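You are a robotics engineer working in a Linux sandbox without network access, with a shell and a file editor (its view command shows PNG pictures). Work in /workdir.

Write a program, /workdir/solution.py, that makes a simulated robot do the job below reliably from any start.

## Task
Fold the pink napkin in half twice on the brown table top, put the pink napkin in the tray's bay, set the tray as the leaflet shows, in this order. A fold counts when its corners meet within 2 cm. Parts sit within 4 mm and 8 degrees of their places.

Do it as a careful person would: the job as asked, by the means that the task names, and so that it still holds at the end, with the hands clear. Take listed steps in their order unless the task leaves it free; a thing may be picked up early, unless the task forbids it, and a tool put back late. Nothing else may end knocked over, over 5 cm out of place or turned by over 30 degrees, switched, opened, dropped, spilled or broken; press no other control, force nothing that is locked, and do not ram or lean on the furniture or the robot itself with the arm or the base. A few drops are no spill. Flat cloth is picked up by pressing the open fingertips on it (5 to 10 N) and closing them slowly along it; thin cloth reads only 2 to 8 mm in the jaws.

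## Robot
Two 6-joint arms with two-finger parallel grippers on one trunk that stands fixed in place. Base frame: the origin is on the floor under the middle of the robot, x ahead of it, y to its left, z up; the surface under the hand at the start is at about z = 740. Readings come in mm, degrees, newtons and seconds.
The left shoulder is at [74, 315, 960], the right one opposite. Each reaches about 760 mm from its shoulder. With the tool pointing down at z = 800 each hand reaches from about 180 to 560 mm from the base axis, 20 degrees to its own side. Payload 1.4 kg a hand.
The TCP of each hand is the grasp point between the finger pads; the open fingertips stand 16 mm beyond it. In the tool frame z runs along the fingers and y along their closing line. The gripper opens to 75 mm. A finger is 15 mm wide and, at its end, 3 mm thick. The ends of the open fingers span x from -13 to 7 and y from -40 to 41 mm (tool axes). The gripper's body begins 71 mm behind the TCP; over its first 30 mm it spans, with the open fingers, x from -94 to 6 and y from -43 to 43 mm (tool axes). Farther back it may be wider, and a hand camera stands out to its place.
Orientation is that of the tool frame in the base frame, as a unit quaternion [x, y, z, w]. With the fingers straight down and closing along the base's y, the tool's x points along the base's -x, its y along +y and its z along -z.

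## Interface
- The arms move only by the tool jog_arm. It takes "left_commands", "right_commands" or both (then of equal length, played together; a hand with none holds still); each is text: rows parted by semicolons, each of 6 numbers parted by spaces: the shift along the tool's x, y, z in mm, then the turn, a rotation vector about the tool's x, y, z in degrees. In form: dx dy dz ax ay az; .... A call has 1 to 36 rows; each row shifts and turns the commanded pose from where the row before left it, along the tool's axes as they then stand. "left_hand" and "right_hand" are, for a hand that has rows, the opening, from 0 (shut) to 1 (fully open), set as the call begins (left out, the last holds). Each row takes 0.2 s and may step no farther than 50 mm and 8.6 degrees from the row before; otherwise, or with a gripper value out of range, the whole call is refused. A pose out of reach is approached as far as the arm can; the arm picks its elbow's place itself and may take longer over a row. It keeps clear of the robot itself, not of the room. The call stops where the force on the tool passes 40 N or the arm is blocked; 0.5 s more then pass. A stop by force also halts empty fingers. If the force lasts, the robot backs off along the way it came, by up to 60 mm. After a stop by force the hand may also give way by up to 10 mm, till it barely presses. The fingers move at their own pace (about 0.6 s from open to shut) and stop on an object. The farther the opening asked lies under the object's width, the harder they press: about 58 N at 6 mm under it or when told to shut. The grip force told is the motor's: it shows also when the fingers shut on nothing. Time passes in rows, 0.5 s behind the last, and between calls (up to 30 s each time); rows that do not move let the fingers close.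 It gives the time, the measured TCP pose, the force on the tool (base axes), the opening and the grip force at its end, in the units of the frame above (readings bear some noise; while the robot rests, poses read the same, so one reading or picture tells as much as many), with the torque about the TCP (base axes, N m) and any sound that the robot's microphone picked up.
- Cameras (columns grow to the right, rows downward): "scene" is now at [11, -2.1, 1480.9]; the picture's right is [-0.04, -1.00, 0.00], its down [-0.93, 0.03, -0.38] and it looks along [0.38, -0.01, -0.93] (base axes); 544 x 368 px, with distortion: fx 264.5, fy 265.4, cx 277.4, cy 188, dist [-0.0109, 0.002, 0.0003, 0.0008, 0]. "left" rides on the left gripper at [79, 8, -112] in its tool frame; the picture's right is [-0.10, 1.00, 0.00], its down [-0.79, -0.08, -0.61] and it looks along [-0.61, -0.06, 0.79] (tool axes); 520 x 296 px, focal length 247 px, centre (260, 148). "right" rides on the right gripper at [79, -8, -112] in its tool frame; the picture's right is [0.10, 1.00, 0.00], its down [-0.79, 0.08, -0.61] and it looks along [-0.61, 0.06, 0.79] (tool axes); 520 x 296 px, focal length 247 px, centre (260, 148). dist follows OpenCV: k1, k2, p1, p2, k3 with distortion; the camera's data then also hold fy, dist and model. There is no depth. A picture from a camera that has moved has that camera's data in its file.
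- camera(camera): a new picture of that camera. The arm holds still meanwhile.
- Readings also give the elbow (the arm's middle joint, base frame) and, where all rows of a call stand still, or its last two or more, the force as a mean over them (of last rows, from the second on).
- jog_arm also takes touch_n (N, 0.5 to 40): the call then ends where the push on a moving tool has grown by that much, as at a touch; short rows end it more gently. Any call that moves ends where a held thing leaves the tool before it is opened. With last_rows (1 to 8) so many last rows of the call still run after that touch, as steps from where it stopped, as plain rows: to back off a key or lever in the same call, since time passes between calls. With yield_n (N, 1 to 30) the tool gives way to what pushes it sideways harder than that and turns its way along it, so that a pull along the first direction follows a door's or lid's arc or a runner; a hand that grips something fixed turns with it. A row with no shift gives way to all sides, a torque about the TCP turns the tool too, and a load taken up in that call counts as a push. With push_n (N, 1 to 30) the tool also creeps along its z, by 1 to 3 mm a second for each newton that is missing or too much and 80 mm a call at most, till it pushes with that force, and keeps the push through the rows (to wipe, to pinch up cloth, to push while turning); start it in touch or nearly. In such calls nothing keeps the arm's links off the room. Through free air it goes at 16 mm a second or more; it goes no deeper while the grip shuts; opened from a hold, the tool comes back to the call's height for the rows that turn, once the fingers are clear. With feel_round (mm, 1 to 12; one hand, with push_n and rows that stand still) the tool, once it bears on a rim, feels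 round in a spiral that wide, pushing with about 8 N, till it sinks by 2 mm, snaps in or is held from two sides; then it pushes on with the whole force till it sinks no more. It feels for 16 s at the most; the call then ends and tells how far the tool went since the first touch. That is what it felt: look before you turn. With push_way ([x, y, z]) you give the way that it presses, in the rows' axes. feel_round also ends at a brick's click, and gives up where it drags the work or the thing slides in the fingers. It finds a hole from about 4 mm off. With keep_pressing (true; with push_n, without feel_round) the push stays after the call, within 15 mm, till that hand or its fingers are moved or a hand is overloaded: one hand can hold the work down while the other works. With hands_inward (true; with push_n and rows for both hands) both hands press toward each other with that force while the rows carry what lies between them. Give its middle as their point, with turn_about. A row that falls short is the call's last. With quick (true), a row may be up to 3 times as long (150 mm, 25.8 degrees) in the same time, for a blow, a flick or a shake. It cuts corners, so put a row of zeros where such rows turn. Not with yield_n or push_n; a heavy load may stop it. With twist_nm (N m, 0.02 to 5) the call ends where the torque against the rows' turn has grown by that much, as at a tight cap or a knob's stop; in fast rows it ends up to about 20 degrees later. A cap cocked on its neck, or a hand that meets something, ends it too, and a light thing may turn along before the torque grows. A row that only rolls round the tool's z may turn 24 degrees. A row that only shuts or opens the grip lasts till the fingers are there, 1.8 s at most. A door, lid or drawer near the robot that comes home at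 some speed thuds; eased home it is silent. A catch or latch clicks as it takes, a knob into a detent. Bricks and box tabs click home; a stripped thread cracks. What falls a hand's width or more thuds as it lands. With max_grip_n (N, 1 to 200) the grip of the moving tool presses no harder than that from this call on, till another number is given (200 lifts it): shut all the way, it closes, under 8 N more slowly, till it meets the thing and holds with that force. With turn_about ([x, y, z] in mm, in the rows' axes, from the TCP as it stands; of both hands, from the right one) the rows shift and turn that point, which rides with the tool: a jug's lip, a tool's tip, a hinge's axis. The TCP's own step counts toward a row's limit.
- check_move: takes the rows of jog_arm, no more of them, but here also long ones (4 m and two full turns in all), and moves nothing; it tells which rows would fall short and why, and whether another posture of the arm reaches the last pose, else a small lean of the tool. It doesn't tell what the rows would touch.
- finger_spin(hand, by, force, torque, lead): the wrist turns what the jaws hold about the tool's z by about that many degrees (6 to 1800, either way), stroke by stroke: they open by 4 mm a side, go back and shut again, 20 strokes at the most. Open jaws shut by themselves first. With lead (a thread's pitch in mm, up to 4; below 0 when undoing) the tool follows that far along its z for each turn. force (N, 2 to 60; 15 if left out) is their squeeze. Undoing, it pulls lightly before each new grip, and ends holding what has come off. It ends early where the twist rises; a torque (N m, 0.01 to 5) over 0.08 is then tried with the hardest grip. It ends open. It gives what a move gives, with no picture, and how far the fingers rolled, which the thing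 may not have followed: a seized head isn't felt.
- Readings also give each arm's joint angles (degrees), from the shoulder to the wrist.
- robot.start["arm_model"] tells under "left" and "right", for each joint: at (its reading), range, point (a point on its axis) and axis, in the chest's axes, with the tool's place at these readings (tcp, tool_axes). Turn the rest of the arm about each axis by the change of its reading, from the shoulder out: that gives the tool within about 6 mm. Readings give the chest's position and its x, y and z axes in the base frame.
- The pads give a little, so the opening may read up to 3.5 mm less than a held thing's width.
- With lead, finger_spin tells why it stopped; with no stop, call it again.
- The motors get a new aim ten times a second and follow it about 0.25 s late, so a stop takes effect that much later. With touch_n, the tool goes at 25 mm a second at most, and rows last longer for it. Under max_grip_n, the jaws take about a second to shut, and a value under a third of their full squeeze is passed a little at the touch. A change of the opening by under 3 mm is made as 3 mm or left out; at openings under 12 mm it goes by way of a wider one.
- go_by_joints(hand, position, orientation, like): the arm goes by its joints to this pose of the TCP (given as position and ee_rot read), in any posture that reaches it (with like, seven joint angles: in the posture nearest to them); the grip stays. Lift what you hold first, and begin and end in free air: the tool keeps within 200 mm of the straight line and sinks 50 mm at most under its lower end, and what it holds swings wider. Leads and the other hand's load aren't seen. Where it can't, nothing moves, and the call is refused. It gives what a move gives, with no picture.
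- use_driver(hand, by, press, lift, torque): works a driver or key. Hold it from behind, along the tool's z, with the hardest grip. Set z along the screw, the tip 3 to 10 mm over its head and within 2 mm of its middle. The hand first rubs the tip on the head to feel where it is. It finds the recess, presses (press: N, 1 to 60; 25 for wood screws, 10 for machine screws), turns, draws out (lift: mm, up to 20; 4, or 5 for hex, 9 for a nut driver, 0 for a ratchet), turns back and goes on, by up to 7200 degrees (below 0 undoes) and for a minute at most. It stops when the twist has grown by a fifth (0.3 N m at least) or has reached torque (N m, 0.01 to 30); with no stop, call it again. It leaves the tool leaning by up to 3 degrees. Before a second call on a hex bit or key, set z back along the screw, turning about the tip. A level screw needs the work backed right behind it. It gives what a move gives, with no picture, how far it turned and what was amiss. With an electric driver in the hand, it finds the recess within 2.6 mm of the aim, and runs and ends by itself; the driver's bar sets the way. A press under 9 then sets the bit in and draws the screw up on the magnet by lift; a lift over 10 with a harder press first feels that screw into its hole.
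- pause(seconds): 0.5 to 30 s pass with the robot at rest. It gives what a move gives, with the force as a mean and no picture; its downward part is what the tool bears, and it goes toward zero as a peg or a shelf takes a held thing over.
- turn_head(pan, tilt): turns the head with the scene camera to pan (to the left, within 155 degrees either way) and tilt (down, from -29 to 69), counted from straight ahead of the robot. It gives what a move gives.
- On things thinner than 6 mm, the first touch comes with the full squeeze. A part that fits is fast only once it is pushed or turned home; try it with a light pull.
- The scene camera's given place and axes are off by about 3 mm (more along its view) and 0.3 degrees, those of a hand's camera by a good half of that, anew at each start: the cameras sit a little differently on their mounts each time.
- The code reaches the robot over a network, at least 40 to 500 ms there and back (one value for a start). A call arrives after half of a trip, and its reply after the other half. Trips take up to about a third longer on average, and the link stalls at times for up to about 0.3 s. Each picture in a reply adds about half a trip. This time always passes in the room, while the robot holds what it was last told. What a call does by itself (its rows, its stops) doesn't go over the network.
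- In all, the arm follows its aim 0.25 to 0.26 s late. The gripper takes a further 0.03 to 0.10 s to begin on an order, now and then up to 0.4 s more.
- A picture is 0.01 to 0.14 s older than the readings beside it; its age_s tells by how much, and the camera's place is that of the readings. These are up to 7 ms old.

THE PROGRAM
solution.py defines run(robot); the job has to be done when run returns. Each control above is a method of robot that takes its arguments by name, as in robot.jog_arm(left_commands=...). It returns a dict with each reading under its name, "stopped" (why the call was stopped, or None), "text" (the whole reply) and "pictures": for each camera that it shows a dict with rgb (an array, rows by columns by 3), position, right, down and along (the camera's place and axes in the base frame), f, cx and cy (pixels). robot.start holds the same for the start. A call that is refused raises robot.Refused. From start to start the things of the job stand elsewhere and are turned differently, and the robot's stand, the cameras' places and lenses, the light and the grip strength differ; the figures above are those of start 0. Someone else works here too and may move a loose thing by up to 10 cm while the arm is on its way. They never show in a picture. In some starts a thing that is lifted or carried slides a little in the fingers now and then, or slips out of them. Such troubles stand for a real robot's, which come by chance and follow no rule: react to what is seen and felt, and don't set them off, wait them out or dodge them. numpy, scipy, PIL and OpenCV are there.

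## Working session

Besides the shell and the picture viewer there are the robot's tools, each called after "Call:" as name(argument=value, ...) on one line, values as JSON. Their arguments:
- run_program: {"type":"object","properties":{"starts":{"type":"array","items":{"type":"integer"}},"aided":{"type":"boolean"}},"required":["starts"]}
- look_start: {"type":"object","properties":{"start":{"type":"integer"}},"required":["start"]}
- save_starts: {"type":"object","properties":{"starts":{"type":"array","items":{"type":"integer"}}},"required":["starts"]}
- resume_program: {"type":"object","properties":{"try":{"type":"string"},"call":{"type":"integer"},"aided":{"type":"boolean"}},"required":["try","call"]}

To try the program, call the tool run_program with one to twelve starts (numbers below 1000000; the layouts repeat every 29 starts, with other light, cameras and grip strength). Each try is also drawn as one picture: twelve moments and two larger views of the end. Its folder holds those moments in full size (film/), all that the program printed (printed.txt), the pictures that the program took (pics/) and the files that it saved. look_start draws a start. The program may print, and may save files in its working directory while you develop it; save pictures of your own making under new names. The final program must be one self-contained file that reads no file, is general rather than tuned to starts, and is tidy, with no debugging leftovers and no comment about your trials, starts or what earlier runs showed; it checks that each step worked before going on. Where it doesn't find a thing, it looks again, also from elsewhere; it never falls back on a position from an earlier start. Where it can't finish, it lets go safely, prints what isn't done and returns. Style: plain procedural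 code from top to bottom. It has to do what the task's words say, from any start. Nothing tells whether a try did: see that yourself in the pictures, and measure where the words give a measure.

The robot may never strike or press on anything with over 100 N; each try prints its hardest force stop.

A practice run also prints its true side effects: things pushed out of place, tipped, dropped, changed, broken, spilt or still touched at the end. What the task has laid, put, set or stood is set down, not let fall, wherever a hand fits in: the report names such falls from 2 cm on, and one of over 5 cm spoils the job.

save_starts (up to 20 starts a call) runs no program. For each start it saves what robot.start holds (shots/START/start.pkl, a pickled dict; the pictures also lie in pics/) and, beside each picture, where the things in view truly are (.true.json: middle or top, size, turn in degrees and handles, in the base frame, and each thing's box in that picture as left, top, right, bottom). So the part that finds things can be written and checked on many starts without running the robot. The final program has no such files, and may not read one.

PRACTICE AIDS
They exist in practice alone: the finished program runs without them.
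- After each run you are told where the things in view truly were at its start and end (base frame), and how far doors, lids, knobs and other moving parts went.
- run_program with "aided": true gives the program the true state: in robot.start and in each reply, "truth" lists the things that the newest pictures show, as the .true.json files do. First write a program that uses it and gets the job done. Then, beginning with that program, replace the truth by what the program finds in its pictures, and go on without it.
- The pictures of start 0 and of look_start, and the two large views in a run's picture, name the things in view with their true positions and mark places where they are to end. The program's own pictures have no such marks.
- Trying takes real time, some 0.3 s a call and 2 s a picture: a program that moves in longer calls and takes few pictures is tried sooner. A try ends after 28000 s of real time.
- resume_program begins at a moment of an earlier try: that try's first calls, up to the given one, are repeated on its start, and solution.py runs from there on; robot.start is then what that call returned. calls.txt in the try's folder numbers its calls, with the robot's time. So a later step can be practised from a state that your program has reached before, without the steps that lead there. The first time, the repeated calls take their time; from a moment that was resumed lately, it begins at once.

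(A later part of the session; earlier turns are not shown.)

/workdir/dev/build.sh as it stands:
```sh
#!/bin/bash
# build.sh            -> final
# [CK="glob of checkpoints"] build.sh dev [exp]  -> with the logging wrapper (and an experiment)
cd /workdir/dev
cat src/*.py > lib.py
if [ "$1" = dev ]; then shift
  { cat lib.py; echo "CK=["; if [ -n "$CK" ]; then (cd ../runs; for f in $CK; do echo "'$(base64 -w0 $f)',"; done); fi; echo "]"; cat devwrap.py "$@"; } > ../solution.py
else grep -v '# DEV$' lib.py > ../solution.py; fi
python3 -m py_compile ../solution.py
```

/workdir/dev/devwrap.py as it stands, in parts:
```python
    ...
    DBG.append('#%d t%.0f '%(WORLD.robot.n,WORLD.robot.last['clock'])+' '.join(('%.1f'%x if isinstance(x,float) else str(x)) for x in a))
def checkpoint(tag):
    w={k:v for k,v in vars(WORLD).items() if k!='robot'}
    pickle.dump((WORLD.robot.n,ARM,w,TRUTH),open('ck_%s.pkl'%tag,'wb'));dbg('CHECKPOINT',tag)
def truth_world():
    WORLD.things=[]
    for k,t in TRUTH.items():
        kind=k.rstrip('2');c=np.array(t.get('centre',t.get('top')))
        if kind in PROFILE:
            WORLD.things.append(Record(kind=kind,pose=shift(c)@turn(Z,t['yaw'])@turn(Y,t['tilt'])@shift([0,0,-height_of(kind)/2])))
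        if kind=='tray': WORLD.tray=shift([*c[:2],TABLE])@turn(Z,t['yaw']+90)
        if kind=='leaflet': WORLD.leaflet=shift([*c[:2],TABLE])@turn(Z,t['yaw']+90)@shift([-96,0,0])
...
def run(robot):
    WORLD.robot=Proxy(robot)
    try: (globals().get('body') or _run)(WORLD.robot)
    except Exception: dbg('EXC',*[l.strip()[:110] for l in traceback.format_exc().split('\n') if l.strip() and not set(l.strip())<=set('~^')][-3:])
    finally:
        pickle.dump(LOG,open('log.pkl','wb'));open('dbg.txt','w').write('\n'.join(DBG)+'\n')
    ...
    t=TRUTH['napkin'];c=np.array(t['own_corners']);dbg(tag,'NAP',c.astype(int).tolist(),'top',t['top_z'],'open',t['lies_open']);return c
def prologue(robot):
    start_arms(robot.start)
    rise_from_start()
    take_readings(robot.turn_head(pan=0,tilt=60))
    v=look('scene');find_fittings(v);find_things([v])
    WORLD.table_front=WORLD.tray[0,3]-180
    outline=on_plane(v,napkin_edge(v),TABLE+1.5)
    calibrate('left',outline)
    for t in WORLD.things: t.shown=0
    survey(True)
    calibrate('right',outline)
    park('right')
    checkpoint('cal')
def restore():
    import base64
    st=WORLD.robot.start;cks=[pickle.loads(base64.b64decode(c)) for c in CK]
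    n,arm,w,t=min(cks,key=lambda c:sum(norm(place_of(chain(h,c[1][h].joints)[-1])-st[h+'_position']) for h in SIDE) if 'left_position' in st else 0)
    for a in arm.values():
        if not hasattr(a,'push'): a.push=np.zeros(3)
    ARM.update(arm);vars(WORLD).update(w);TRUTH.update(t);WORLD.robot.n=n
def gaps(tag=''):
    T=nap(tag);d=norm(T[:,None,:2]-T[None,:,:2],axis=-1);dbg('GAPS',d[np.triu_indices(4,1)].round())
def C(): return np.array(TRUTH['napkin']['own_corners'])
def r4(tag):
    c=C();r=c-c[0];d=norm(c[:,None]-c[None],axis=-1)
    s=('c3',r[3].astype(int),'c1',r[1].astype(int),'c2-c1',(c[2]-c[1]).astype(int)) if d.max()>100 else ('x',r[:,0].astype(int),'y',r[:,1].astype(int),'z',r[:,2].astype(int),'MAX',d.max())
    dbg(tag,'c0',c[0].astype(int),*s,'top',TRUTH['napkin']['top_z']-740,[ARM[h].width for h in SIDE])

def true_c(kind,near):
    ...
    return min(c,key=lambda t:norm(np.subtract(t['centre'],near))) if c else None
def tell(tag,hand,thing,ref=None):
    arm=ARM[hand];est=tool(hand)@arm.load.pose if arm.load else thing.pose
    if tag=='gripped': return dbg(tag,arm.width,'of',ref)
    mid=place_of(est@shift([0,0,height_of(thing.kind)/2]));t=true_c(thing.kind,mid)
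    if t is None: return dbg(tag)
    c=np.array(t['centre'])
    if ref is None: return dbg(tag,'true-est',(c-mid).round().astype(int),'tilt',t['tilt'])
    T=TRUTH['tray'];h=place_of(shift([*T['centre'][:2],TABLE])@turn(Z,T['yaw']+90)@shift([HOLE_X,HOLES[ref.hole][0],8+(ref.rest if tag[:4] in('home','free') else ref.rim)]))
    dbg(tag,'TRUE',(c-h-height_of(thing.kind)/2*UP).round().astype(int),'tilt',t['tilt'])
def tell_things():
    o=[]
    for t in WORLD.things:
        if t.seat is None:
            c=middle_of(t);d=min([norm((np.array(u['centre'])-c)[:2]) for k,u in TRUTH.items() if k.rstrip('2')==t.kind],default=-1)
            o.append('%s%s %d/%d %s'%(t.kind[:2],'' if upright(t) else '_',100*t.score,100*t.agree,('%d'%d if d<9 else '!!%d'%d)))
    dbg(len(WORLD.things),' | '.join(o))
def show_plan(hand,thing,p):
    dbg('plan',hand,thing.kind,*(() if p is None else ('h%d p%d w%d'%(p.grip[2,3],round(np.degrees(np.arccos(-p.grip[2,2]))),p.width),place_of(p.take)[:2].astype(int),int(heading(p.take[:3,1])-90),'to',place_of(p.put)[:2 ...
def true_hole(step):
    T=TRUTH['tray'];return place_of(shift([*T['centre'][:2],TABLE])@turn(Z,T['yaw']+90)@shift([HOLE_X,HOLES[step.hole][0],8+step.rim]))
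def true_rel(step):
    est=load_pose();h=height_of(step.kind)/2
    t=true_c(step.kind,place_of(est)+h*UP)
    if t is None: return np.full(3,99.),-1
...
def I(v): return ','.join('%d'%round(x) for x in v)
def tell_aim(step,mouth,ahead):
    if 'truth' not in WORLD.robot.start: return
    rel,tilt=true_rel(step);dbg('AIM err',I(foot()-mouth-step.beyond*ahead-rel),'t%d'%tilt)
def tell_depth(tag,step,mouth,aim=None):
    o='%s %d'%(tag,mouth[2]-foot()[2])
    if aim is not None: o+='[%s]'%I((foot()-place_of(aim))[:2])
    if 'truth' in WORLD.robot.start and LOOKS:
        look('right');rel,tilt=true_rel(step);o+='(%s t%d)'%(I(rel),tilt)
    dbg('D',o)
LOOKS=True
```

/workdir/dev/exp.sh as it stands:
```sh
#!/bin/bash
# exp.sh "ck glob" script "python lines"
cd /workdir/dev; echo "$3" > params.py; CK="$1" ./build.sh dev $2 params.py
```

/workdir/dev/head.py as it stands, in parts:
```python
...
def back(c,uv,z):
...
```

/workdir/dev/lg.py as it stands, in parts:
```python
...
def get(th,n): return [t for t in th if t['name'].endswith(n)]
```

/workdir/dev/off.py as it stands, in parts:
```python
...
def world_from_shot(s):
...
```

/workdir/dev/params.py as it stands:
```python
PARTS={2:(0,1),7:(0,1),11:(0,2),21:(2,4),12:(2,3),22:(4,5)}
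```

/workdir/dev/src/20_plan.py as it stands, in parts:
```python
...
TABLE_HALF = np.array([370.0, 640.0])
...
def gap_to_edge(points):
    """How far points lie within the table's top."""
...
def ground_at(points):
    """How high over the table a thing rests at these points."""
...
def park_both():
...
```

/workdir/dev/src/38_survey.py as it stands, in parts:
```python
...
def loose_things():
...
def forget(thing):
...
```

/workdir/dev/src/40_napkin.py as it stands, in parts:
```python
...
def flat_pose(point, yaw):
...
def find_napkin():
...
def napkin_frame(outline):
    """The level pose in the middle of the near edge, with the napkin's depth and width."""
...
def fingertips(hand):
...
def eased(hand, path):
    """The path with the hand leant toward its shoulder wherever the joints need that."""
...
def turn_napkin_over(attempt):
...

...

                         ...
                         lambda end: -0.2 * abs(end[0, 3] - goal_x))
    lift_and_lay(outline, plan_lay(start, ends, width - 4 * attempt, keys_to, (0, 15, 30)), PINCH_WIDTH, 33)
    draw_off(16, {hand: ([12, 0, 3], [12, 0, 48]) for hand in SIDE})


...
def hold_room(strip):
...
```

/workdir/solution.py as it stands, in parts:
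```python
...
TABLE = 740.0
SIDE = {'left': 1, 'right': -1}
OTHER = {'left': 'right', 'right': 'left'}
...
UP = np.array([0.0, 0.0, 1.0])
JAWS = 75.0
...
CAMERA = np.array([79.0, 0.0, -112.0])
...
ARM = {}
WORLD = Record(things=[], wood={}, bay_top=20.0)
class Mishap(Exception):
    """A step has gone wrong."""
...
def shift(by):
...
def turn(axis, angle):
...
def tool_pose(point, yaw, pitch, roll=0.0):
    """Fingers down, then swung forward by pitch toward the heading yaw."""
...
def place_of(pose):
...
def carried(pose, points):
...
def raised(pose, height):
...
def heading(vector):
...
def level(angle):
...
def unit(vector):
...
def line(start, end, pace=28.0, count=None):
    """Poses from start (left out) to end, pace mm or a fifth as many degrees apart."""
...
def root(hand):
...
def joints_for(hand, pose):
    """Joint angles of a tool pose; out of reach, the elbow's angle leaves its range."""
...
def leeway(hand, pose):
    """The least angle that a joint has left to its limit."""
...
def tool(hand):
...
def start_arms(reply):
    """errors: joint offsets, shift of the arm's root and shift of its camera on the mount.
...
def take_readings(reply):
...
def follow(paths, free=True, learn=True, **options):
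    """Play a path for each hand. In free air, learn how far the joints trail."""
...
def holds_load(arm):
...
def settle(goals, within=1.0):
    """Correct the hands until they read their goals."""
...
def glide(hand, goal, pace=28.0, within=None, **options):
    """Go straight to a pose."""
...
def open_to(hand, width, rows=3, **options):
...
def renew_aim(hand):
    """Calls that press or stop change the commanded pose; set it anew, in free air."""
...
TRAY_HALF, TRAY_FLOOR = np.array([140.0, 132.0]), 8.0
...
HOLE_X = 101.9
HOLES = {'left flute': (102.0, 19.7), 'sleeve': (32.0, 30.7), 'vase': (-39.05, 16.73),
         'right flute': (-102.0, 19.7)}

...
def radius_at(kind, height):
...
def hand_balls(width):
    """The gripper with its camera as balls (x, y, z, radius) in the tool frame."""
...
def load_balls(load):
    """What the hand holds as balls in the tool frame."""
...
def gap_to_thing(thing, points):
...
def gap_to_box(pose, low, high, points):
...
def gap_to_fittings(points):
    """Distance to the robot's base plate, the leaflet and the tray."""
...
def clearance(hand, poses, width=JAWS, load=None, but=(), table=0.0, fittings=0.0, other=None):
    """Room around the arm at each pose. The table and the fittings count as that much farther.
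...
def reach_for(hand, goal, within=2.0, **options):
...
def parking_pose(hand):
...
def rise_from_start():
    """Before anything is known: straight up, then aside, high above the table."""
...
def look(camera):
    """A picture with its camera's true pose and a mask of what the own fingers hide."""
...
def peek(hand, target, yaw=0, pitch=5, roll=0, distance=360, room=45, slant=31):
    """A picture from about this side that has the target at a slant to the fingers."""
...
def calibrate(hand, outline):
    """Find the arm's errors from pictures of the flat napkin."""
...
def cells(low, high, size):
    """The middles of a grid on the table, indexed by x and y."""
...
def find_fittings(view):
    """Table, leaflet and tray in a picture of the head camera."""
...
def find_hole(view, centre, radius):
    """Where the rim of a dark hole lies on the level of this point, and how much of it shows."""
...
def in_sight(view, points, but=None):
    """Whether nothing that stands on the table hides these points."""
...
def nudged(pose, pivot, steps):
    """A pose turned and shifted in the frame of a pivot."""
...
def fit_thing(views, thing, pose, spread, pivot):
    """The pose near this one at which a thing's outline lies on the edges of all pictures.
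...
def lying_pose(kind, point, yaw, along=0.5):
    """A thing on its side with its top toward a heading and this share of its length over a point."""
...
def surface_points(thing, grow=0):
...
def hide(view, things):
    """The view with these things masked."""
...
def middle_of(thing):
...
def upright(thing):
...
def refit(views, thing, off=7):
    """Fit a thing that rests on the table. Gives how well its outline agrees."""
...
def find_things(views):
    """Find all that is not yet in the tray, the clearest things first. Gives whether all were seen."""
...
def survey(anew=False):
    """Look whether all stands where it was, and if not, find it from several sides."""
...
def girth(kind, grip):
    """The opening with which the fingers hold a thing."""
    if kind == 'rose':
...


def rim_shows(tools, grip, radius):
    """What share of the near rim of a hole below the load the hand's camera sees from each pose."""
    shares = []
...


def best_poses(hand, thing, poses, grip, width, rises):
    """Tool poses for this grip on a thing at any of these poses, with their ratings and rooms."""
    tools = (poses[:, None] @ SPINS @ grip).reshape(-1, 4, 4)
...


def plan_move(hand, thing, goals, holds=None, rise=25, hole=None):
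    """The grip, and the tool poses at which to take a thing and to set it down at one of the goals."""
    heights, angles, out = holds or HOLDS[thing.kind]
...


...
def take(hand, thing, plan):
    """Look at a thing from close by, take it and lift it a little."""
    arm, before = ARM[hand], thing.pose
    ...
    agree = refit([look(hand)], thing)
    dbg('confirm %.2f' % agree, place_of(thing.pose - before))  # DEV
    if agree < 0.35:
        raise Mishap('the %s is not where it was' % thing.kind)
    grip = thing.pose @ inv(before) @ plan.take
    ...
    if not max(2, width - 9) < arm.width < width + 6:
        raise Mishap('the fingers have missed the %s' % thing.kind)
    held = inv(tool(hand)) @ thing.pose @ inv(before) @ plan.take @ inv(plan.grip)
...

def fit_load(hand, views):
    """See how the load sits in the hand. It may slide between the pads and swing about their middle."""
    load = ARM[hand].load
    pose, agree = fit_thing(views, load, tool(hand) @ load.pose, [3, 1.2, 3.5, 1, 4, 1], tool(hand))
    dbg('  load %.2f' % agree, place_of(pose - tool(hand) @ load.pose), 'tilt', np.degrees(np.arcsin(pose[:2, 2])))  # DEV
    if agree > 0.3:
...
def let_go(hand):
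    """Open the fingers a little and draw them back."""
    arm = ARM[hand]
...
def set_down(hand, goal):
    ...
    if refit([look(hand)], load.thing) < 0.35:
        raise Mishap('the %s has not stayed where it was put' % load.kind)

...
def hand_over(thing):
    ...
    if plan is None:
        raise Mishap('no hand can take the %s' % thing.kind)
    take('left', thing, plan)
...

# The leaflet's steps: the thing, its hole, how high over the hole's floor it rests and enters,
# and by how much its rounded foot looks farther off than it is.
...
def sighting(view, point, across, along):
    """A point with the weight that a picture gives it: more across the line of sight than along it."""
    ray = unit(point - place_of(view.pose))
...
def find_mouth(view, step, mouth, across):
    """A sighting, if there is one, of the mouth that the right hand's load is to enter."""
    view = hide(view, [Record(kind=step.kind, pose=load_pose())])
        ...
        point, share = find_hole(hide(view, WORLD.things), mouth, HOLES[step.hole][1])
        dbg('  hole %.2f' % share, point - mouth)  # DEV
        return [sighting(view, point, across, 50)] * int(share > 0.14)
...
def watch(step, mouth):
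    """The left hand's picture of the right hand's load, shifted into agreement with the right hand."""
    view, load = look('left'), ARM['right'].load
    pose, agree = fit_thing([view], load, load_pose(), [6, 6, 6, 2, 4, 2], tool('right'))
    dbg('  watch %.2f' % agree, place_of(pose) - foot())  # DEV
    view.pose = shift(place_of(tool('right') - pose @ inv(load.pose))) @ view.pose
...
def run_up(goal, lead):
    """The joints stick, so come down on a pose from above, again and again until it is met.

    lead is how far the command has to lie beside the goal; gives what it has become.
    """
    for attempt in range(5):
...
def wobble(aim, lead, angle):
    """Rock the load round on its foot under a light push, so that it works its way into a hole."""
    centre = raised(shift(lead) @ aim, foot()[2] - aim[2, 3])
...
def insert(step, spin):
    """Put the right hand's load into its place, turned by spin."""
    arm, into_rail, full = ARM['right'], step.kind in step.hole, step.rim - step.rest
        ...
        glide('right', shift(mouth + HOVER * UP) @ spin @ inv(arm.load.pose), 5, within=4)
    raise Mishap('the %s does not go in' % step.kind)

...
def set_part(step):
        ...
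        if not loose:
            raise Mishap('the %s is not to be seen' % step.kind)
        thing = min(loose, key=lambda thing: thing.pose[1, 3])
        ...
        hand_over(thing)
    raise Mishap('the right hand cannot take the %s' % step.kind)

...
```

```bash
cd /workdir/dev; sed -i 's/width - 4 \* attempt/width - 4 * (attempt % 3)/' src/40_napkin.py
cat > src/50_parts.py <<'E'


# ---------------------------------------------------------------- planning a grip

# How a thing is held: heights on its axis, angles of the hand to that axis, and how far toward the
# fingertips it sits, each with the best first. The second table serves to stand a lying thing up,
# the third to move it as it lies.
HOLDS = {'flute': ((64, 52, 44, 78, 95), (30, 20, 40, 10, 50, 0, 60), (0,)),
         'sleeve': ((42, 36), (30, 20, 40, 10, 0, 48, 55, 62), (0, 8)),
         'bottle': ((156,), (20, 10, 30, 0, 40, 50, 60, 70), (0,)),
         'vase': ((45, 36), (35, 45, 25, 15, 0, 55), (0,)),
         'rose': ((106,), (55, 50, 60, 65), (6,))}
RAISING = {'flute': ((60, 72), (50, 58, 42), (0,)), 'sleeve': ((28,), (50, 42, 58), (0,)),
           'bottle': ((72, 86), (62, 70, 54), (0,)), 'vase': ((38,), (50, 57, 42), (2,)),
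           'rose': HOLDS['rose']}
SQUARE_ON = (88, 103, 73, 118, 58, 133, 43)
ACROSS = {'flute': ((58, 72, 44), SQUARE_ON, (0,)), 'sleeve': ((22,), SQUARE_ON, (0,)),
          'bottle': ((62, 80), SQUARE_ON, (0,)), 'vase': ((30,), SQUARE_ON, (3,)),
          'rose': ((62, 48, 30), (83, 98, 68, 113, 53, 125, 38, 140), (9,))}
SPINS = turn(Z, np.arange(0, 360, 10))
BACK_OFF = 85.0
HOVER = 17.0


def girth(kind, grip):
    """The opening with which the fingers hold a thing."""
    if kind == 'rose':
        return 2 * radius_at(kind, grip[2, 3])
    return 2 * radius_at(kind, grip[2, 3] + np.linspace(-12, 40 * abs(grip[2, 2]), 14)).max()


def grip_pose(height, angle, out):
    """The tool's pose in the frame of the thing that it holds."""
    return tool_pose([0, 0, height], 0, angle) @ shift([4, 0, -out])


def rim_shows(tools, grip, radius):
    """What share of the near rim of a hole below the load the hand's camera sees from each pose."""
    shares = []
    for pose in tools:
        eye, middle = carried(pose, CAMERA[None])[0], place_of(pose @ inv(grip)) + 20 * UP
        rim = middle + radius * level(heading(eye - middle) + np.linspace(-80, 80, 9))
        rays = carried(inv(raised(pose, 20 + HOVER)), rim) - CAMERA
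        seen = in_sight(Record(pose=shift(eye + (20 + HOVER) * UP)), rim + UP)
        shares.append((seen & (np.arctan2(-rays[:, 0], rays[:, 2]) > np.radians(7.5))).mean())
    return np.array(shares)


def best_poses(hand, thing, poses, grip, width, rises):
    """Tool poses for this grip on a thing at any of these poses, with their ratings and rooms."""
    tools = (poses[:, None] @ SPINS @ grip).reshape(-1, 4, 4)
    order = np.repeat(np.arange(len(poses)), len(SPINS))
    ends = tools, raised(tools, rises[-1]), tools @ shift([0, 0, -BACK_OFF])
    slack = np.min([leeway(hand, end) for end in ends], 0)
    usable = (slack > 3) & (tools[:, 2, 2] < -0.2) & (abs(tools[:, 2, 1]) < 0.35)
    tools, order, slack = tools[usable], order[usable], slack[usable]
    ways = [tools @ shift([0, 0, -back]) for back in (0, 25, 55, BACK_OFF)]
    ways += [raised(tools, rise) for rise in rises]
    room = clearance(hand, np.array(ways), width, but=[thing], table=13, fittings=10,
                     other=parking_pose(OTHER[hand])).min(0)
    twist = abs(joints_for(hand, tools)[:, 4:] - [90, 0]).sum(1)
    rating = np.minimum(room, 12) + 0.2 * np.minimum(room, 25) + 0.3 * np.minimum(slack, 12)
    return tools, rating - 0.02 * twist - 0.1 * order - 20 * abs(tools[:, 2, 1]), room


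def plan_move(hand, thing, goals, holds, rise=25, hole=None):
    """The grip, and the tool poses at which to take a thing and to set it down at one of the goals."""
    plans = []
    for choice in product(*map(enumerate, holds[thing.kind])):
        ranks, hold = np.transpose(choice)
        grip = grip_pose(*hold)
        held = load_balls(Record(kind=thing.kind, pose=inv(grip)))
        if held[held[:, 0] > -100, 2].min() < -67 or not len(goals):
            continue
        for spare in (24, 13):
            width = min(girth(thing.kind, grip) + spare, JAWS)
            takes, rating, room = best_poses(hand, thing, thing.pose[None], grip, width, [25])
            if room.max(initial=0) > 9:
                break
        if room.max(initial=0) < 3:
            continue
        puts, put_rating, put_room = best_poses(hand, thing, goals, grip, girth(thing.kind, grip) + 8, [rise / 2, rise])
        if put_room.max(initial=0) > 1:
            if hole:
                put_rating += 20 * np.minimum(rim_shows(puts, grip, hole), 0.8)
            plans.append(Record(hand=hand, grip=grip, width=width, take=takes[rating.argmax()],
                                goal=puts[put_rating.argmax()] @ inv(grip), room=room[rating.argmax()],
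                                score=rating.max() + put_rating.max() - ranks @ [1.5, 1, 4] + 0.1 * spare))
    return max(plans, key=lambda plan: plan.score, default=None)


def free_spots(thing, around, reach=100):
    """Places on the table near a point that are clear of everything else, the best first."""
    spots = cells(around[:2] - reach, around[:2] + reach, 25).reshape(-1, 3)
    gaps = [gap_to_edge(spots) + 20, gap_to_fittings(spots + 10 * UP)]
    gaps += [gap_to_thing(other, spots + 10 * UP) for other in WORLD.things if other is not thing]
    room = np.min(gaps, 0)
    order = (norm(spots[:, :2] - around[:2], axis=1) - 5 * np.minimum(room, 90)).argsort()
    return spots[order][room[order] > 68]


def lying_poses(thing, spots):
    return np.array([lying_pose(thing.kind, spot, yaw) for spot in spots for yaw in range(0, 360, 30)])


def relay_point():
    """Where both hands reach."""
    return np.array([max(WORLD.table[0] - TABLE_HALF[0] + 120, 400), WORLD.tray[1, 3] + 270, TABLE])


# ---------------------------------------------------------------- taking and setting down

def load_pose(hand):
    return tool(hand) @ ARM[hand].load.pose


def foot(hand):
    return place_of(load_pose(hand))


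def move_load(hand, poses, **options):
    follow({hand: np.array(poses) @ inv(ARM[hand].load.pose)}, free=False, **options)


def lower(hand, aim, drop):
    """Let the tool down in small steps, in line with a pose, until something bears it."""
    height, lags = tool(hand)[2, 3], []
    while height > aim[2, 3] - drop:
        height -= 2.5
        follow({hand: [raised(aim, height - aim[2, 3])]}, free=False, onward=True)
        lags.append(tool(hand)[2, 3] - height)
        if lags[-1] > min(lags) + 4.5:
            break
    dbg('  lags', np.array(lags))  # DEV


def take(thing, plan):
    """Look at a thing from close by, take it and lift it a little."""
    hand, arm, before = plan.hand, ARM[plan.hand], thing.pose
    show_plan(thing, plan)  # DEV
    reach_for(hand, plan.take @ shift([0, 0, -BACK_OFF]), 3, max_grip_n=60, **{hand + '_hand': plan.width / JAWS})
    agree, thing.shown = refit([look(hand)], thing), np.inf
    dbg('confirm %.2f' % agree, place_of(thing.pose - before))  # DEV
    if agree < 0.3:
        raise Mishap('the %s is not where it was' % thing.kind)
    grip = thing.pose @ inv(before) @ plan.take
    lowest = carried(grip, hand_balls(plan.width)[:, :3])[:, 2].min() - TABLE - ground_at(place_of(grip)[None])[0]
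    grip = raised(grip, max(0, 1 - lowest))
    glide(hand, grip @ shift([0, 0, -24]), 12, within=2)
    if thing.kind == 'rose' and lowest < 5:
        glide(hand, raised(grip, 6), 5)
        lower(hand, grip, 14)
        follow({hand: [raised(tool(hand), 1)]}, free=False)
    else:
        glide(hand, grip, 5, free=upright(thing))
    open_to(hand, 0, 9)
    width = girth(thing.kind, plan.grip)
    dbg('gripped', arm.width, 'of', width)  # DEV
    if not max(2, width - 9) < arm.width < width + 6:
        raise Mishap('the fingers have missed the %s' % thing.kind)
    held = inv(tool(hand)) @ thing.pose @ inv(before) @ plan.take @ inv(plan.grip)
    held[1, 3] -= place_of(held @ shift([0, 0, plan.grip[2, 3]]))[1]
    arm.load = Record(kind=thing.kind, pose=held, thing=thing, width=arm.width)
    forget(thing)
    lifted = raised(tool(hand), 18)
    glide(hand, lifted, 5)
    settle({hand: lifted}, 4)


def fit_load(hand, views):
    """See how the load sits in the hand. It may slide between the pads and swing about their middle."""
    load, held = ARM[hand].load, load_pose(hand)
    pivot = tool(hand) @ turn(Y, np.degrees(np.arctan2(load.pose[0, 2], load.pose[2, 2])))
    fits = []
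    for swing, slide in ((0, 0), (0, -14), (14, 0), (-14, 0), (28, 0), (-28, 0)):
        start = nudged(held, pivot, np.array([0, 0, slide, 0, swing, 0]))
        pose, agree = fit_thing(views, load, start, [2.5, 1.2, 5, 1, 4, 1], pivot)
        fits.append((np.nan_to_num(agree) - 0.1 * bool(fits), pose))
        if fits[-1][0] > 0.5:
            break
    agree, pose = max(fits, key=lambda fit: fit[0])
    dbg('  load %.2f' % agree, len(fits), place_of(pose - held), 'tilt', np.degrees(np.arcsin(pose[:2, 2])))  # DEV
    if agree > 0.3:
        load.pose = inv(tool(hand)) @ pose


def let_go(hand, spare=10):
    """Open the fingers a little and draw them back."""
    arm = ARM[hand]
    open_to(hand, arm.width + spare, 5)
    backs = tool(hand) @ shift(np.arange(8, BACK_OFF + 4, 8)[:, None] * -UP)
    follow({hand: eased(hand, backs) if leeway(hand, backs).min() < 1 else backs}, free=False)
    renew_aim(hand)


def release(hand, pose, seat=None):
    """Leave the load at a pose and make sure that it stays there."""
    thing, ARM[hand].load = ARM[hand].load.thing, None
    follow({hand: [tool(hand)]}, free=False)
    thing.pose, thing.shown = pose, np.inf
    WORLD.things.append(thing)
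    let_go(hand)
    view = look(hand)
    agree = refit([view], thing)
    tell_left(thing, pose, agree, seat)  # DEV
    if agree < 0.3 and seat is None:
        raise Mishap('the %s has not stayed where it was put' % thing.kind)
    thing.shown = 0
    if seat is not None:
        thing.pose, thing.seat = pose, seat


def set_down(hand, goal):
    load = ARM[hand].load
    reach_for(hand, raised(goal, 16) @ inv(load.pose), 3)
    fit_load(hand, [look(hand)])
    glide(hand, raised(goal, 6) @ inv(load.pose), 3.5, free=False)
    lower(hand, goal @ inv(load.pose), 14)
    release(hand, goal)


def move_thing(thing, plan):
    take(thing, plan)
    set_down(plan.hand, plan.goal)


def plan_aside(thing, spots):
    """A plan to move a thing to one of these spots, standing or lying as it does."""
    if upright(thing):
        return plan_move('left', thing, shift(spots[:12]), HOLDS)
    return plan_move('left', thing, lying_poses(thing, spots[:12:2]), ACROSS)


def plan_closer(thing):
    """A plan to stand a thing, or else to lay it, where the right hand can take it."""
    spots = free_spots(thing, relay_point() - (0 if upright(thing) else np.array([30, 20, 0])))
    hands = sorted(SIDE, key=lambda hand: norm(middle_of(thing) - root(hand)))
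    for hand in hands * (thing.kind != 'rose'):
        plan = plan_move(hand, thing, shift(spots[:3]), HOLDS if upright(thing) else RAISING)
        if plan:
            return plan
    if upright(thing):
        return None
    grip, goals = grip_pose(*(values[0] for values in RAISING[thing.kind])), lying_poses(thing, spots[:12:2])
    rated = np.array([best_poses('right', thing, goal[None], grip, 60, [25])[1].max(initial=0) for goal in goals])
    goals = goals[np.argsort(-rated)[:min(14, (rated > 10).sum())]]
    return next(filter(None, (plan_move(hand, thing, goals, ACROSS) for hand in hands)), None)


def free_of_neighbour(thing):
    """Move the neighbour away that keeps the hands from a thing."""
    things = WORLD.things
    neighbours = [other for other in loose_things() if other is not thing and other.kind != 'block']
    for other in sorted(neighbours, key=lambda other: norm(middle_of(other) - middle_of(thing)))[:3]:
        forget(other)
        helps, WORLD.things = plan_closer(thing), things
        spots = free_spots(other, middle_of(other), 250)
        spots = spots[np.minimum(norm(spots - middle_of(thing), axis=1), norm(spots - relay_point(), axis=1)) > 170]
        plan = helps and plan_aside(other, spots)
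        if plan:
            return move_thing(other, plan)
    raise Mishap('no hand can take the %s' % thing.kind)


def clear_around_napkin(margin):
    """Move the parts that lie on the napkin, or stand this close beside it, farther off."""
    for _ in range(6):
        near, depth, width = napkin_frame(find_napkin())

        def gap(points):
            return gap_to_box(near, [-200, -width / 2, -99], [max(depth, 300) + 25, width / 2, 300], points)

        close = [thing for thing in loose_things() if thing.kind != 'block'
                 and gap(surface_points(thing)).min() < margin + 12 * (thing.kind == 'rose')]
        for thing in sorted(close, key=lambda thing: (not upright(thing), gap(middle_of(thing)))):
            spots = free_spots(thing, middle_of(thing), 400)
            plan = plan_aside(thing, spots[(gap(spots) > margin + 85) & (carried(inv(near), spots)[:, Y] > 0)])
            if plan:
                move_thing(thing, plan)
                break
        else:
            return


# ---------------------------------------------------------------- setting the tray

# The leaflet's steps: the thing, its hole, how high over the hole's floor it rests and enters,
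# and by how much its rounded foot looks farther off than it is.
STEPS = [Record(kind=kind, hole=hole, rest=rest, rim=rim, beyond=beyond) for kind, hole, rest, rim, beyond in (
    ('sleeve', 'sleeve', 0, 20, 2.1), ('bottle', 'sleeve', 4, 44, 0), ('vase', 'vase', 0, 20, 1.3),
    ('rose', 'vase', 4, 84, 0), ('flute', 'left flute', 0, 20, 1.2), ('flute', 'right flute', 0, 20, 1.2))]


def seat_pose(step, height):
    return WORLD.tray @ shift([HOLE_X, HOLES[step.hole][0], TRAY_FLOOR + height])


def sighting(view, point, across, along):
    """A point with the weight that a picture gives it: more across the line of sight than along it."""
    ray = unit(point - place_of(view.pose))
    return point, (np.eye(3) - np.outer(ray, ray)) / across ** 2 + np.outer(ray, ray) / along ** 2


def fuse(sightings):
    return np.linalg.solve(sum(weight for _, weight in sightings), sum(weight @ point for point, weight in sightings))


def find_mouth(view, step, mouth, across):
    """A sighting, if there is one, of the mouth that the right hand's load is to enter."""
    view = hide(view, [Record(kind=step.kind, pose=load_pose('right'))])
    if step.kind in step.hole:
        point, share = find_hole(hide(view, WORLD.things), mouth, HOLES[step.hole][1])
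        dbg('  hole %.2f' % share, point - mouth)  # DEV
        return [sighting(view, point, across, 50)] * int(share > 0.14)
    holder = next(thing for thing in WORLD.things if thing.kind == step.hole)
    pose, agree = fit_thing([view], holder, shift(mouth - step.rim * UP), [6, 6, 5, 0.7, 0.7, 0.7], shift(mouth))
    dbg('  holder', view.camera, '%.2f' % agree, place_of(pose @ shift(step.rim * UP)) - mouth)  # DEV
    return [sighting(view, place_of(pose @ shift(step.rim * UP)), across, 6)] * int(agree > 0.22)


def watch():
    """The left hand's picture of the right hand's load, shifted into agreement with the right hand."""
    view, load = look('left'), ARM['right'].load
    pose, agree = fit_thing([view], load, load_pose('right'), [6, 6, 6, 2, 4, 2], tool('right'))
    dbg('  watch %.2f' % agree, place_of(pose) - foot('right'))  # DEV
    view.pose = shift(place_of(tool('right') - pose @ inv(load.pose))) @ view.pose
    return view if agree > 0.3 else None


def run_up(goal, lead):
    """The joints stick, so come down on a pose from above, again and again until it is met.

    lead is how far the command has to lie beside the goal; gives what it has become.
    """
    for attempt in range(5):
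        aim = shift(lead) @ goal
        move_load('right', [*line(load_pose('right'), raised(aim, 26), 10), *line(raised(aim, 26), aim, 4.5)])
        miss = foot('right') - place_of(goal)
        dbg('  run up', miss)  # DEV
        if norm(miss[:2]) < 1.0 + 0.15 * attempt:
            break
        lead = lead - miss * [1, 1, 0.4] * (0.9 if attempt == 0 else 0.6)
    return lead


def wobble(aim, angle):
    """Rock the load round on its foot under a light push, so that it works its way into a hole."""
    centre = raised(aim, foot('right')[2] - aim[2, 3])
    swings = np.interp(np.arange(28), [-1, 3, 18, 27], [0, angle, angle, 0])[:, None] * level(45 * np.arange(28))
    ARM['right'].push = -2 * UP
    move_load('right', nudged(centre, centre, np.c_[0 * swings, swings]))
    ARM['right'].push = np.zeros(3)


def sink_in(step, mouth, aim):
    """Let the load down into a mouth, as long as it makes headway. Gives whether it is home."""
    for _ in range(3):
        lower('right', aim @ inv(ARM['right'].load.pose), step.rim - step.rest + 12)
        tell_depth('low', step, mouth, aim)  # DEV
        depth = mouth[2] - foot('right')[2]
        if depth > step.rim - step.rest - 5:
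            return True
        wobble(aim, np.degrees(1.6 / radius_at(step.kind, 10)) * (step.kind != 'rose'))
        tell_depth('wob', step, mouth, aim)  # DEV
        if mouth[2] - foot('right')[2] < depth + 2:
            break
    return False


def insert(step, spin):
    """Put the right hand's load into its place, turned by spin."""
    load, into_rail = ARM['right'].load, step.kind in step.hole
    mouth, ahead = place_of(seat_pose(step, step.rim)), level(heading((spin @ inv(load.pose))[:3, 2]))
    known, seen, felt, lead = [(mouth, np.eye(3) / 7 ** 2)], [], [], np.zeros(3)

    def over(point, height):
        return shift(point + height * UP) @ spin @ inv(load.pose)

    if not into_rail:
        reach_for('right', over(mouth - 90 * ahead, HOVER), 4)
        known += find_mouth(look('right'), step, mouth, 1.5)
    mouth = fuse(known)
    reach_for('right', over(mouth, HOVER + 3), 3)
    if not into_rail:
        peek('left', mouth + 10 * UP, 0, 45, distance=270, room=35, slant=22)
    for attempt in range(8):
        views = [look('right')]
        if not into_rail:
            views += filter(None, [watch()])
        fit_load('right', views)
        seen = find_mouth(views[-1], step, mouth, 0.4) or seen
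        if len(known + seen) == 1:
            raise Mishap('the place for the %s is not to be seen' % step.kind)
        mouth = fuse(known + seen + felt)
        tell_aim(step, mouth, ahead)  # DEV
        way = np.array([over(mouth, height) for height in (step.rest - step.rim, 0, 30)])
        if clearance('right', way, load.width, table=13, fittings=12).min() < -4:
            raise Mishap('the %s has swung too far in the fingers' % step.kind)
        if into_rail and attempt % 4 == 0:
            glide('right', over(mouth - 10 * ahead, 9), 4, free=False)
            lower('right', over(mouth - 10 * ahead, 0), 20)
            tell_depth('touch', step, mouth)  # DEV
            felt = [(foot('right'), np.outer(UP, UP) / 0.3 ** 2)]
            mouth = fuse(known + seen + felt)
        else:
            aim = shift(mouth + step.beyond * ahead) @ spin
            lead = run_up(raised(aim, 7), lead)
            if sink_in(step, mouth, shift(lead) @ aim):
                seat = seat_pose(step, step.rest)
                return release('right', seat, inv(WORLD.tray) @ seat)
        glide('right', raised(tool('right'), mouth[2] + HOVER - foot('right')[2]), 5, free=False)
        glide('right', over(mouth, HOVER), 5, within=4)
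    raise Mishap('the %s does not go in' % step.kind)


def set_part(step):
    for _ in range(6):
        survey()
        loose = [thing for thing in loose_things() if thing.kind == step.kind]
        if not loose:
            raise Mishap('the %s is not to be seen' % step.kind)
        thing = min(loose, key=lambda thing: thing.pose[1, 3])
        if thing.pose[1, 3] < relay_point()[1] + 120 and upright(thing) != (step.kind == 'rose'):
            plan = plan_move('right', thing, seat_pose(step, step.rest)[None], HOLDS, step.rim + 20,
                             HOLES[step.hole][1] if step.kind in step.hole else None)
            if plan and plan.room > 7:
                take(thing, plan)
                return insert(step, turn(Z, heading(plan.goal[:3, 0])))
        plan = plan_closer(thing)
        if plan:
            move_thing(thing, plan)
        else:
            free_of_neighbour(thing)
    raise Mishap('the right hand cannot take the %s' % step.kind)
E
cat > src/60_main.py <<'E'


# ---------------------------------------------------------------- the job

def put_aside(hand):
    """Set the load down on the table, at a spot where the hand has room."""
    load = ARM[hand].load
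    if foot(hand)[2] < TABLE + 110 and ground_at(foot(hand)[None])[0]:
        glide(hand, raised(tool(hand), TABLE + 115 - 55 * (load.kind != 'rose') - foot(hand)[2]), 6, free=False)
    spots = np.vstack([free_spots(load.thing, relay_point())[:4], free_spots(load.thing, foot(hand), 200)[:4]])
    for goals in [shift(spots)] * (load.kind != 'rose') + [lying_poses(load.thing, spots)]:
        tools, rating, _ = best_poses(hand, load.thing, goals, inv(load.pose), load.width + 8, [12, 25])
        if rating.max(initial=0) > 0:
            return set_down(hand, tools[rating.argmax()] @ load.pose)
    raise Mishap('there is no place for the %s' % load.kind)


def free_hands():
    """After a mishap: set down what is still held, and take both hands up."""
    for arm in ARM.values():
        arm.push = np.zeros(3)
        if arm.load and not holds_load(arm):
            arm.load = None
    for hand, arm in ARM.items():
        if arm.load:
            put_aside(hand)
        elif 1 < arm.width < 14 and arm.squeeze > 5 and fingertips(hand)[2] > TABLE + 50:
            glide(hand, raised(tool(hand), TABLE + 40 - fingertips(hand)[2]), 9, free=False)
    for hand, arm in ARM.items():
        if tool(hand)[2, 3] < TABLE + 220:
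            let_go(hand, 16)
    park_both()


def persist(action, attempts=5):
    """Do a step, and try it again after a mishap. The action is told the attempt's number."""
    for attempt in range(attempts):
        try:
            if attempt:
                free_hands()
                survey(anew=attempt % 2 == 0)
            return action(attempt)
        except Mishap as mishap:
            print('A mishap: %s.' % mishap)
            dbg('MISHAP', mishap)  # DEV
            last = mishap
    raise last


def with_room(cloth_step):
    """A step on the napkin that clears more of the table wherever the hands lack room."""
    def action(attempt):
        for margin in (30, 55, 85):
            try:
                clear_around_napkin(margin)
                return cloth_step(attempt)
            except Crowded as crowded:
                dbg('CROWDED', margin)  # DEV
                last = crowded
        raise last
    return action


def get_ready():
    """Find everything on the table, and the errors of both arms."""
    start_arms(WORLD.robot.start)
    rise_from_start()
    for pan, tilt in ((0, 60), (-10, 64), (8, 56), (0, 67)):
        take_readings(WORLD.robot.turn_head(pan=pan, tilt=tilt))
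        scene = look('scene')
        if find_fittings(scene):
            break
    else:
        raise Mishap('the tray is not to be seen')
    find_things([scene], [])
    for hand in SIDE:
        if not any(calibrate(hand, find_napkin()) for _ in range(3)):
            raise Mishap('the %s camera does not agree with the head camera' % hand)
        if hand == 'left':
            survey(anew=True)


def run(robot):
    WORLD.robot = robot
    jobs = [('turn the napkin over', with_room(turn_napkin_over)), ('fold it', with_room(first_fold)),
            ('fold it again', second_fold), ('put it in the bay', put_napkin_in_bay)]
    jobs += [('set the ' + step.kind, lambda _, step=step: set_part(step)) for step in STEPS]
    done = 0
    try:
        get_ready()
        checkpoint(0)  # DEV
        for _, action in jobs:
            persist(action)
            done += 1
            checkpoint(done)  # DEV
    except Mishap as mishap:
        print('Stopped, because %s. Not done: %s.' % (mishap, ', '.join(name for name, _ in jobs[done:])))
    for _ in range(3):
        try:
            return free_hands()
        except Mishap as mishap:
            print('A mishap while letting go: %s.' % mishap)
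E
python3 - <<'E'
s=open('/workdir/dev/devwrap.py').read()
a=s.index('def prologue');b=s.index('def restore')
s=s[:a]+s[b:]
a=s.index('def tell(tag');b=s.index('def tell_things')
s=s[:a]+'''def tell_left(thing,pose,agree,seat):
    t=true_c(thing.kind,middle_of(thing)) if AIDED() else None
    o=['left',thing.kind,'%.2f'%agree,I(place_of(thing.pose-pose))]
    if t is not None: o+=['true',I(np.array(t['centre'])-middle_of(Record(kind=thing.kind,pose=pose))),'t%d'%t['tilt']]
    dbg(*o)
def AIDED(): return bool(TRUTH)
'''+s[b:]
a=s.index('def show_plan');b=s.index('def true_hole')
s=s[:a]+'''def show_plan(thing,p):
    dbg('plan',p.hand,thing.kind,'h%d p%d w%d'%(p.grip[2,3],round(np.degrees(np.arccos(-p.grip[2,2]))),p.width),I(place_of(p.take)[:2]),'to',I(place_of(p.goal)[:2]),'room %d'%p.room)
'''+s[b:]
s=s.replace("load_pose();","load_pose('right');").replace("foot()","foot('right')")
s=s.replace("'truth' not in WORLD.robot.start","not AIDED()").replace("'truth' in WORLD.robot.start","AIDED()").replace("LOOKS=True","LOOKS=False")
s=s.replace("def C(): return np.array(TRUTH['napkin']['own_corners'])","def C(): return np.array(TRUTH['napkin']['own_corners']) if AIDED() else np.zeros((4,3))")
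s=s.replace("def r4(tag):\n","def r4(tag):\n    if not AIDED(): return dbg(tag,[ARM[h].width for h in SIDE])\n")
s=s.replace("dbg('CHECKPOINT',tag)","dbg('CHECKPOINT',tag)\n    if tag in (1,2,3,4,10): r4('NAP%d'%tag)\n    if tag==STOP: look('scene');raise Stop()")
s=s.replace("    except Exception: dbg('EXC'","    except Stop: pass\n    except Exception: dbg('EXC'")
s=s.replace("LOG=[];","class Stop(Exception): pass\nSTOP=99;START=None\nLOG=[];")
s=s.replace("        if not hasattr(a,'push'): a.push=np.zeros(3)\n","        pass\n")
s=s.replace("    try: (globals().get('body') or _run)(WORLD.robot)","""    if START is not None:
        global get_ready,persist
        _persist=persist;n=[0]
        def get_ready(): restore()
        def persist(a,*k):
            n[0]+=1
            if n[0]>START: return _persist(a,*k)
    try: (globals().get('body') or _run)(WORLD.robot)""")
s=s.replace("def checkpoint(tag):\n","def checkpoint(tag):\n    if START is not None and tag<=START: return\n")
open('/workdir/dev/devwrap.py','w').write(s)
s=open('/workdir/dev/off.py').read()
s=s.replace("WORLD.table_front=WORLD.tray[0,3]-180","WORLD.table=place_of(WORLD.tray)+[190,325,0]")
s=s.replace("WORLD.things.append(Record(kind=kind,pose=","WORLD.things.append(Record(kind=kind,seat=None,shown=0,pose=")
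open('/workdir/dev/off.py','w').write(s)
E
echo > none.py; ./exp.sh "" none.py "STOP=4"; python3 -m pyflakes ../solution.py 2>/dev/null | head -20
cat > t14.py <<'E'
from off import *
L.r4=L.checkpoint=lambda *a:0
def box(nap): return np.concatenate([np.linspace(a,b,60) for a,b in zip(nap,np.roll(nap,-1,0))])
for s in [int(a) for a in sys.argv[1:]] or range(29):
    O=[box(world_from_shot(s))];t0=time.time();out=[];E=[]
    for t in WORLD.things:
        if t.kind=='rose': t.pose=lying_pose('rose',middle_of(t)*[1,1,0]+740*UP,ROSE.get(s,90) if 'ROSE' in globals() else 60)
    L.find_napkin=lambda:O[0]
    def dbg(*a):
        if a[0]=='lay': E.append(flat_pose(a[1],a[1][2]));out.append('lay%s%s%d/%d'%(a[1].astype(int),a[2],a[3],a[4]))
        if a[0]=='CROWDED': out.append('CROWDED')
    L.dbg=dbg;L.lift_and_lay=L.draw_off=lambda *a:0
    def mv(t,p): out.append('%s>%d,%d'%(t.kind[:2],*place_of(p.goal)[:2]));t.pose=p.goal
    L.move_thing=mv
    try:
        with_room(turn_napkin_over)(0)
        O[0]=box(carried(E[0],np.array([[-255,162,0],[-255,-162,0],[20,-162,0],[20,162,0.]])))
        with_room(first_fold)(0);out.append('hold %d'%hold_room(E[1]@shift([-10,-162,0])))
    except Mishap as m: out.append('FAIL %s'%m)
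    print(s,' '.join(out).replace('  ',' '),'%.0fs'%(time.time()-t0))
E
python3 t14.py
```

```text
0 ro>276,524 lay[519 109  0][0 0]0/-301 lay[380 126  0][-6 0]30/220 hold 14 3s
1 bo>303,290 sl>301,509 lay[520 -1  0][0 0]0/-301 lay[380 22  0][-14  0]30/173 hold 11 6s
2 lay[542 -40  0][0 0]0/-301 lay[380 -32  0][-6 0]30/220 hold 16 1s
3 sl>264,568 ro>479,428 lay[519 59  0][-14  0]0/-301 lay[380 83  0][0 0]30/216 hold 15 8s
4 lay[592 -5  0][0 0]0/-301 lay[380 18  0][0 0]30/220 hold 16 1s
5 fl>561,263 bo>474,239 lay[520 -49  3][0 0]0/-301 lay[378 -33  3][0 0]30/197 hold 14 6s
6 bo>378,411 lay[592 50  0][0 0]0/-301 lay[380 75  0][0 0]30/220 hold 16 1s
7 fl>544,597 va>690,433 lay[542 109  0][-35 10]0/-301 lay[380 117  0][10 0]30/220 hold 15 5s
8 sl>393,493 lay[593  0  0][-6 0]0/-301 lay[380 16  0][0 0]30/220 hold 15 10s
9 ro>540,307 lay[542 -90  0][-6 0]0/-301 lay[380 -65  0][0 0]30/220 hold 16 3s
10 fl>734,285 va>611,282 ro>293,365 lay[542 -90  0][-6 0]0/-301 lay[380 -65  0][0 0]30/220 hold 16 6s
11 fl>357,521 lay[519 59  0][0 0]0/-301 lay[380 84  0][0 0]30/220 hold 16 8s
12 lay[592 -57  0][-6 0]0/-301 lay[379 -35  0][0 0]30/220 hold 15 1s
13 fl>595,308 va>690,268 lay[542 -32  0][0 0]0/-301 lay[380 -33  0][-6 0]30/220 hold 15 5s
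14 ro>423,431 lay[592 -90  0][20 0]0/-301 CROWDED fl>616,244 lay[380 -65  0][0 0]30/220 hold 16 5s
15 fl>656,344 lay[500 33  0][-14  0]0/-301 bo>450,474 lay[359 26  0][0 0]30/180 hold 12 7s
16 ro>599,381 lay[592  9  0][0 0]0/-301 fl>389,473 lay[380 34  0][0 0]30/220 hold 16 10s
17 ro>239,355 lay[519 -90  0][-14  0]0/-301 lay[380 -65  0][-14  0]30/220 hold 16 3s
18 lay[592  4  0][-25 10]0/-301 lay[380 20  0][-25 10]30/220 hold 16 1s
19 lay[ 519 -107  -1][-6 0]0/-301 lay[380 -79 -1][-14  0]30/200 hold 14 1s
20 bo>682,358 lay[542 54  0][0 0]0/-301 lay[380 70  0][0 0]30/220 hold 16 1s
21 lay[592 -4  0][-6 0]0/-301 lay[380 19  0][0 0]30/220 hold 16 1s
22 fl>590,389 ro>451,576 lay[592 109  0][0 0]0/-301 lay[380 134  0][ 0 10]30/220 hold 16 6s
23 va>425,429 fl>519,381 ro>426,226 lay[519 -90  0][0 0]0/-301 lay[380 -65  0][0 0]30/220 hold 16 9s
24 lay[542 -43  0][-6 0]0/-301 lay[380 -18  0][-6 0]30/220 hold 16 1s
25 ro>682,311 lay[519  9  0][-6 0]0/-301 lay[380 34  0][0 0]30/220 hold 16 1s
26 lay[519 -49  0][-25 10]0/-301 lay[380 -24  0][-25 10]30/220 hold 14 1s
27 sl>485,400 ro>614,271 lay[500 -16  0][0 0]0/-301 fl>697,192 lay[359 -23  0][0 0]30/190 hold 13 13s
28 sl>434,574 ro>591,414 lay[592 59  0][-6 0]0/-301 lay[380 84  0][0 0]30/220 hold 16 6s
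```

```bash
cd /workdir/dev; python3 - <<'E'
def sub(f,a,b,n=1):
    s=open(f).read();assert a in s,(f,a);open(f,'w').write(s.replace(a,b) if n==0 else s.replace(a,b,n))
f='src/50_parts.py'
sub(f,"< margin + 12 * (thing.kind == 'rose')]","< margin + {'rose': 12, 'bottle': 40}.get(thing.kind, 0)]")
sub(f,"spots[(gap(spots) > margin + 85) &","spots[(gap(spots) > margin + 85 + 30 * (thing.kind == 'bottle')) &")
sub(f,"    order = (norm(spots[:, :2] - around[:2], axis=1) - 5 * np.minimum(room, 90)).argsort()\n",
"    stretch = np.maximum(spots[:, 0] - 560, 0)\n    order = (norm(spots[:, :2] - around[:2], axis=1) + 1.5 * stretch - 5 * np.minimum(room, 90)).argsort()\n")
E
./exp.sh "" none.py "STOP=4"; python3 t14.py | sed 's/\/-301//'
```

```text
0 ro>276,524 lay[519 109  0][0 0]0 lay[380 126  0][-6 0]30/220 hold 14 4s
1 bo>453,315 sl>301,509 lay[520 -1  0][0 0]0 lay[380 22  0][0 0]30/173 hold 11 7s
2 lay[542 -40  0][0 0]0 lay[380 -32  0][-6 0]30/220 hold 16 1s
3 sl>264,568 bo>562,372 ro>437,449 lay[519 59  0][0 0]0 lay[380 83  0][0 0]30/216 hold 15 10s
4 lay[592 -5  0][0 0]0 lay[380 18  0][0 0]30/220 hold 16 1s
5 fl>561,263 bo>549,389 lay[520 -49  3][0 0]0 lay[378 -33  3][0 0]30/197 hold 14 7s
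6 bo>378,411 lay[592 50  0][0 0]0 lay[380 75  0][0 0]30/220 hold 16 2s
7 fl>544,597 va>440,633 bo>343,478 lay[542 109  0][0 0]0 lay[380 117  0][0 0]30/220 hold 15 7s
8 sl>393,493 lay[593  0  0][-6 0]0 lay[380 16  0][0 0]30/220 hold 15 14s
9 bo>571,255 ro>494,357 lay[542 -90  0][-6 0]0 lay[380 -65  0][0 0]30/220 hold 16 4s
10 fl>559,385 va>611,282 ro>293,365 lay[542 -90  0][-6 0]0 lay[380 -65  0][0 0]30/220 hold 16 9s
11 fl>357,521 lay[519 59  0][0 0]0 lay[380 84  0][0 0]30/220 hold 16 9s
12 lay[592 -57  0][-6 0]0 lay[379 -35  0][0 0]30/220 hold 15 1s
13 fl>595,308 va>615,418 lay[542 -32  0][0 0]0 lay[380 -33  0][-6 0]30/220 hold 15 11s
14 bo>636,228 ro>423,431 lay[592 -90  0][20 0]0 CROWDED fl>616,419 lay[380 -65  0][0 0]30/220 hold 16 8s
15 fl>456,469 bo>225,474 lay[500 33  0][0 0]0 lay[359 26  0][0 0]30/180 hold 12 10s
16 bo>658,384 ro>357,452 lay[592  9  0][0 0]0 fl>564,498 lay[380 34  0][0 0]30/220 hold 16 7s
17 ro>239,355 lay[519 -90  0][-14  0]0 lay[380 -65  0][-14  0]30/220 hold 16 3s
18 bo>400,455 lay[592  4  0][0 0]0 lay[380 20  0][0 0]30/220 hold 16 2s
19 lay[ 519 -107  -1][-6 0]0 lay[380 -79 -1][-14  0]30/200 hold 14 1s
20 bo>557,534 lay[542 54  0][0 0]0 lay[380 70  0][0 0]30/220 hold 16 1s
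21 lay[592 -4  0][-6 0]0 lay[380 19  0][0 0]30/220 hold 16 1s
22 fl>590,389 bo>683,463 ro>476,551 lay[592 109  0][0 0]0 lay[380 134  0][ 0 10]30/220 hold 16 7s
23 va>425,429 fl>519,381 ro>426,226 lay[519 -90  0][0 0]0 lay[380 -65  0][0 0]30/220 hold 16 10s
24 lay[542 -43  0][-6 0]0 lay[380 -18  0][-6 0]30/220 hold 16 1s
25 ro>461,436 lay[519  9  0][-6 0]0 lay[380 34  0][0 0]30/220 hold 16 4s
26 bo>519,297 lay[519 -49  0][0 0]0 lay[380 -24  0][0 0]30/220 hold 14 3s
27 sl>485,400 ro>531,354 lay[500 -16  0][0 0]0 fl>572,492 lay[359 -23  0][0 0]30/190 hold 13 13s
28 sl>434,574 bo>647,379 ro>499,535 lay[592 59  0][-6 0]0 lay[380 84  0][0 0]30/220 hold 16 13s
```

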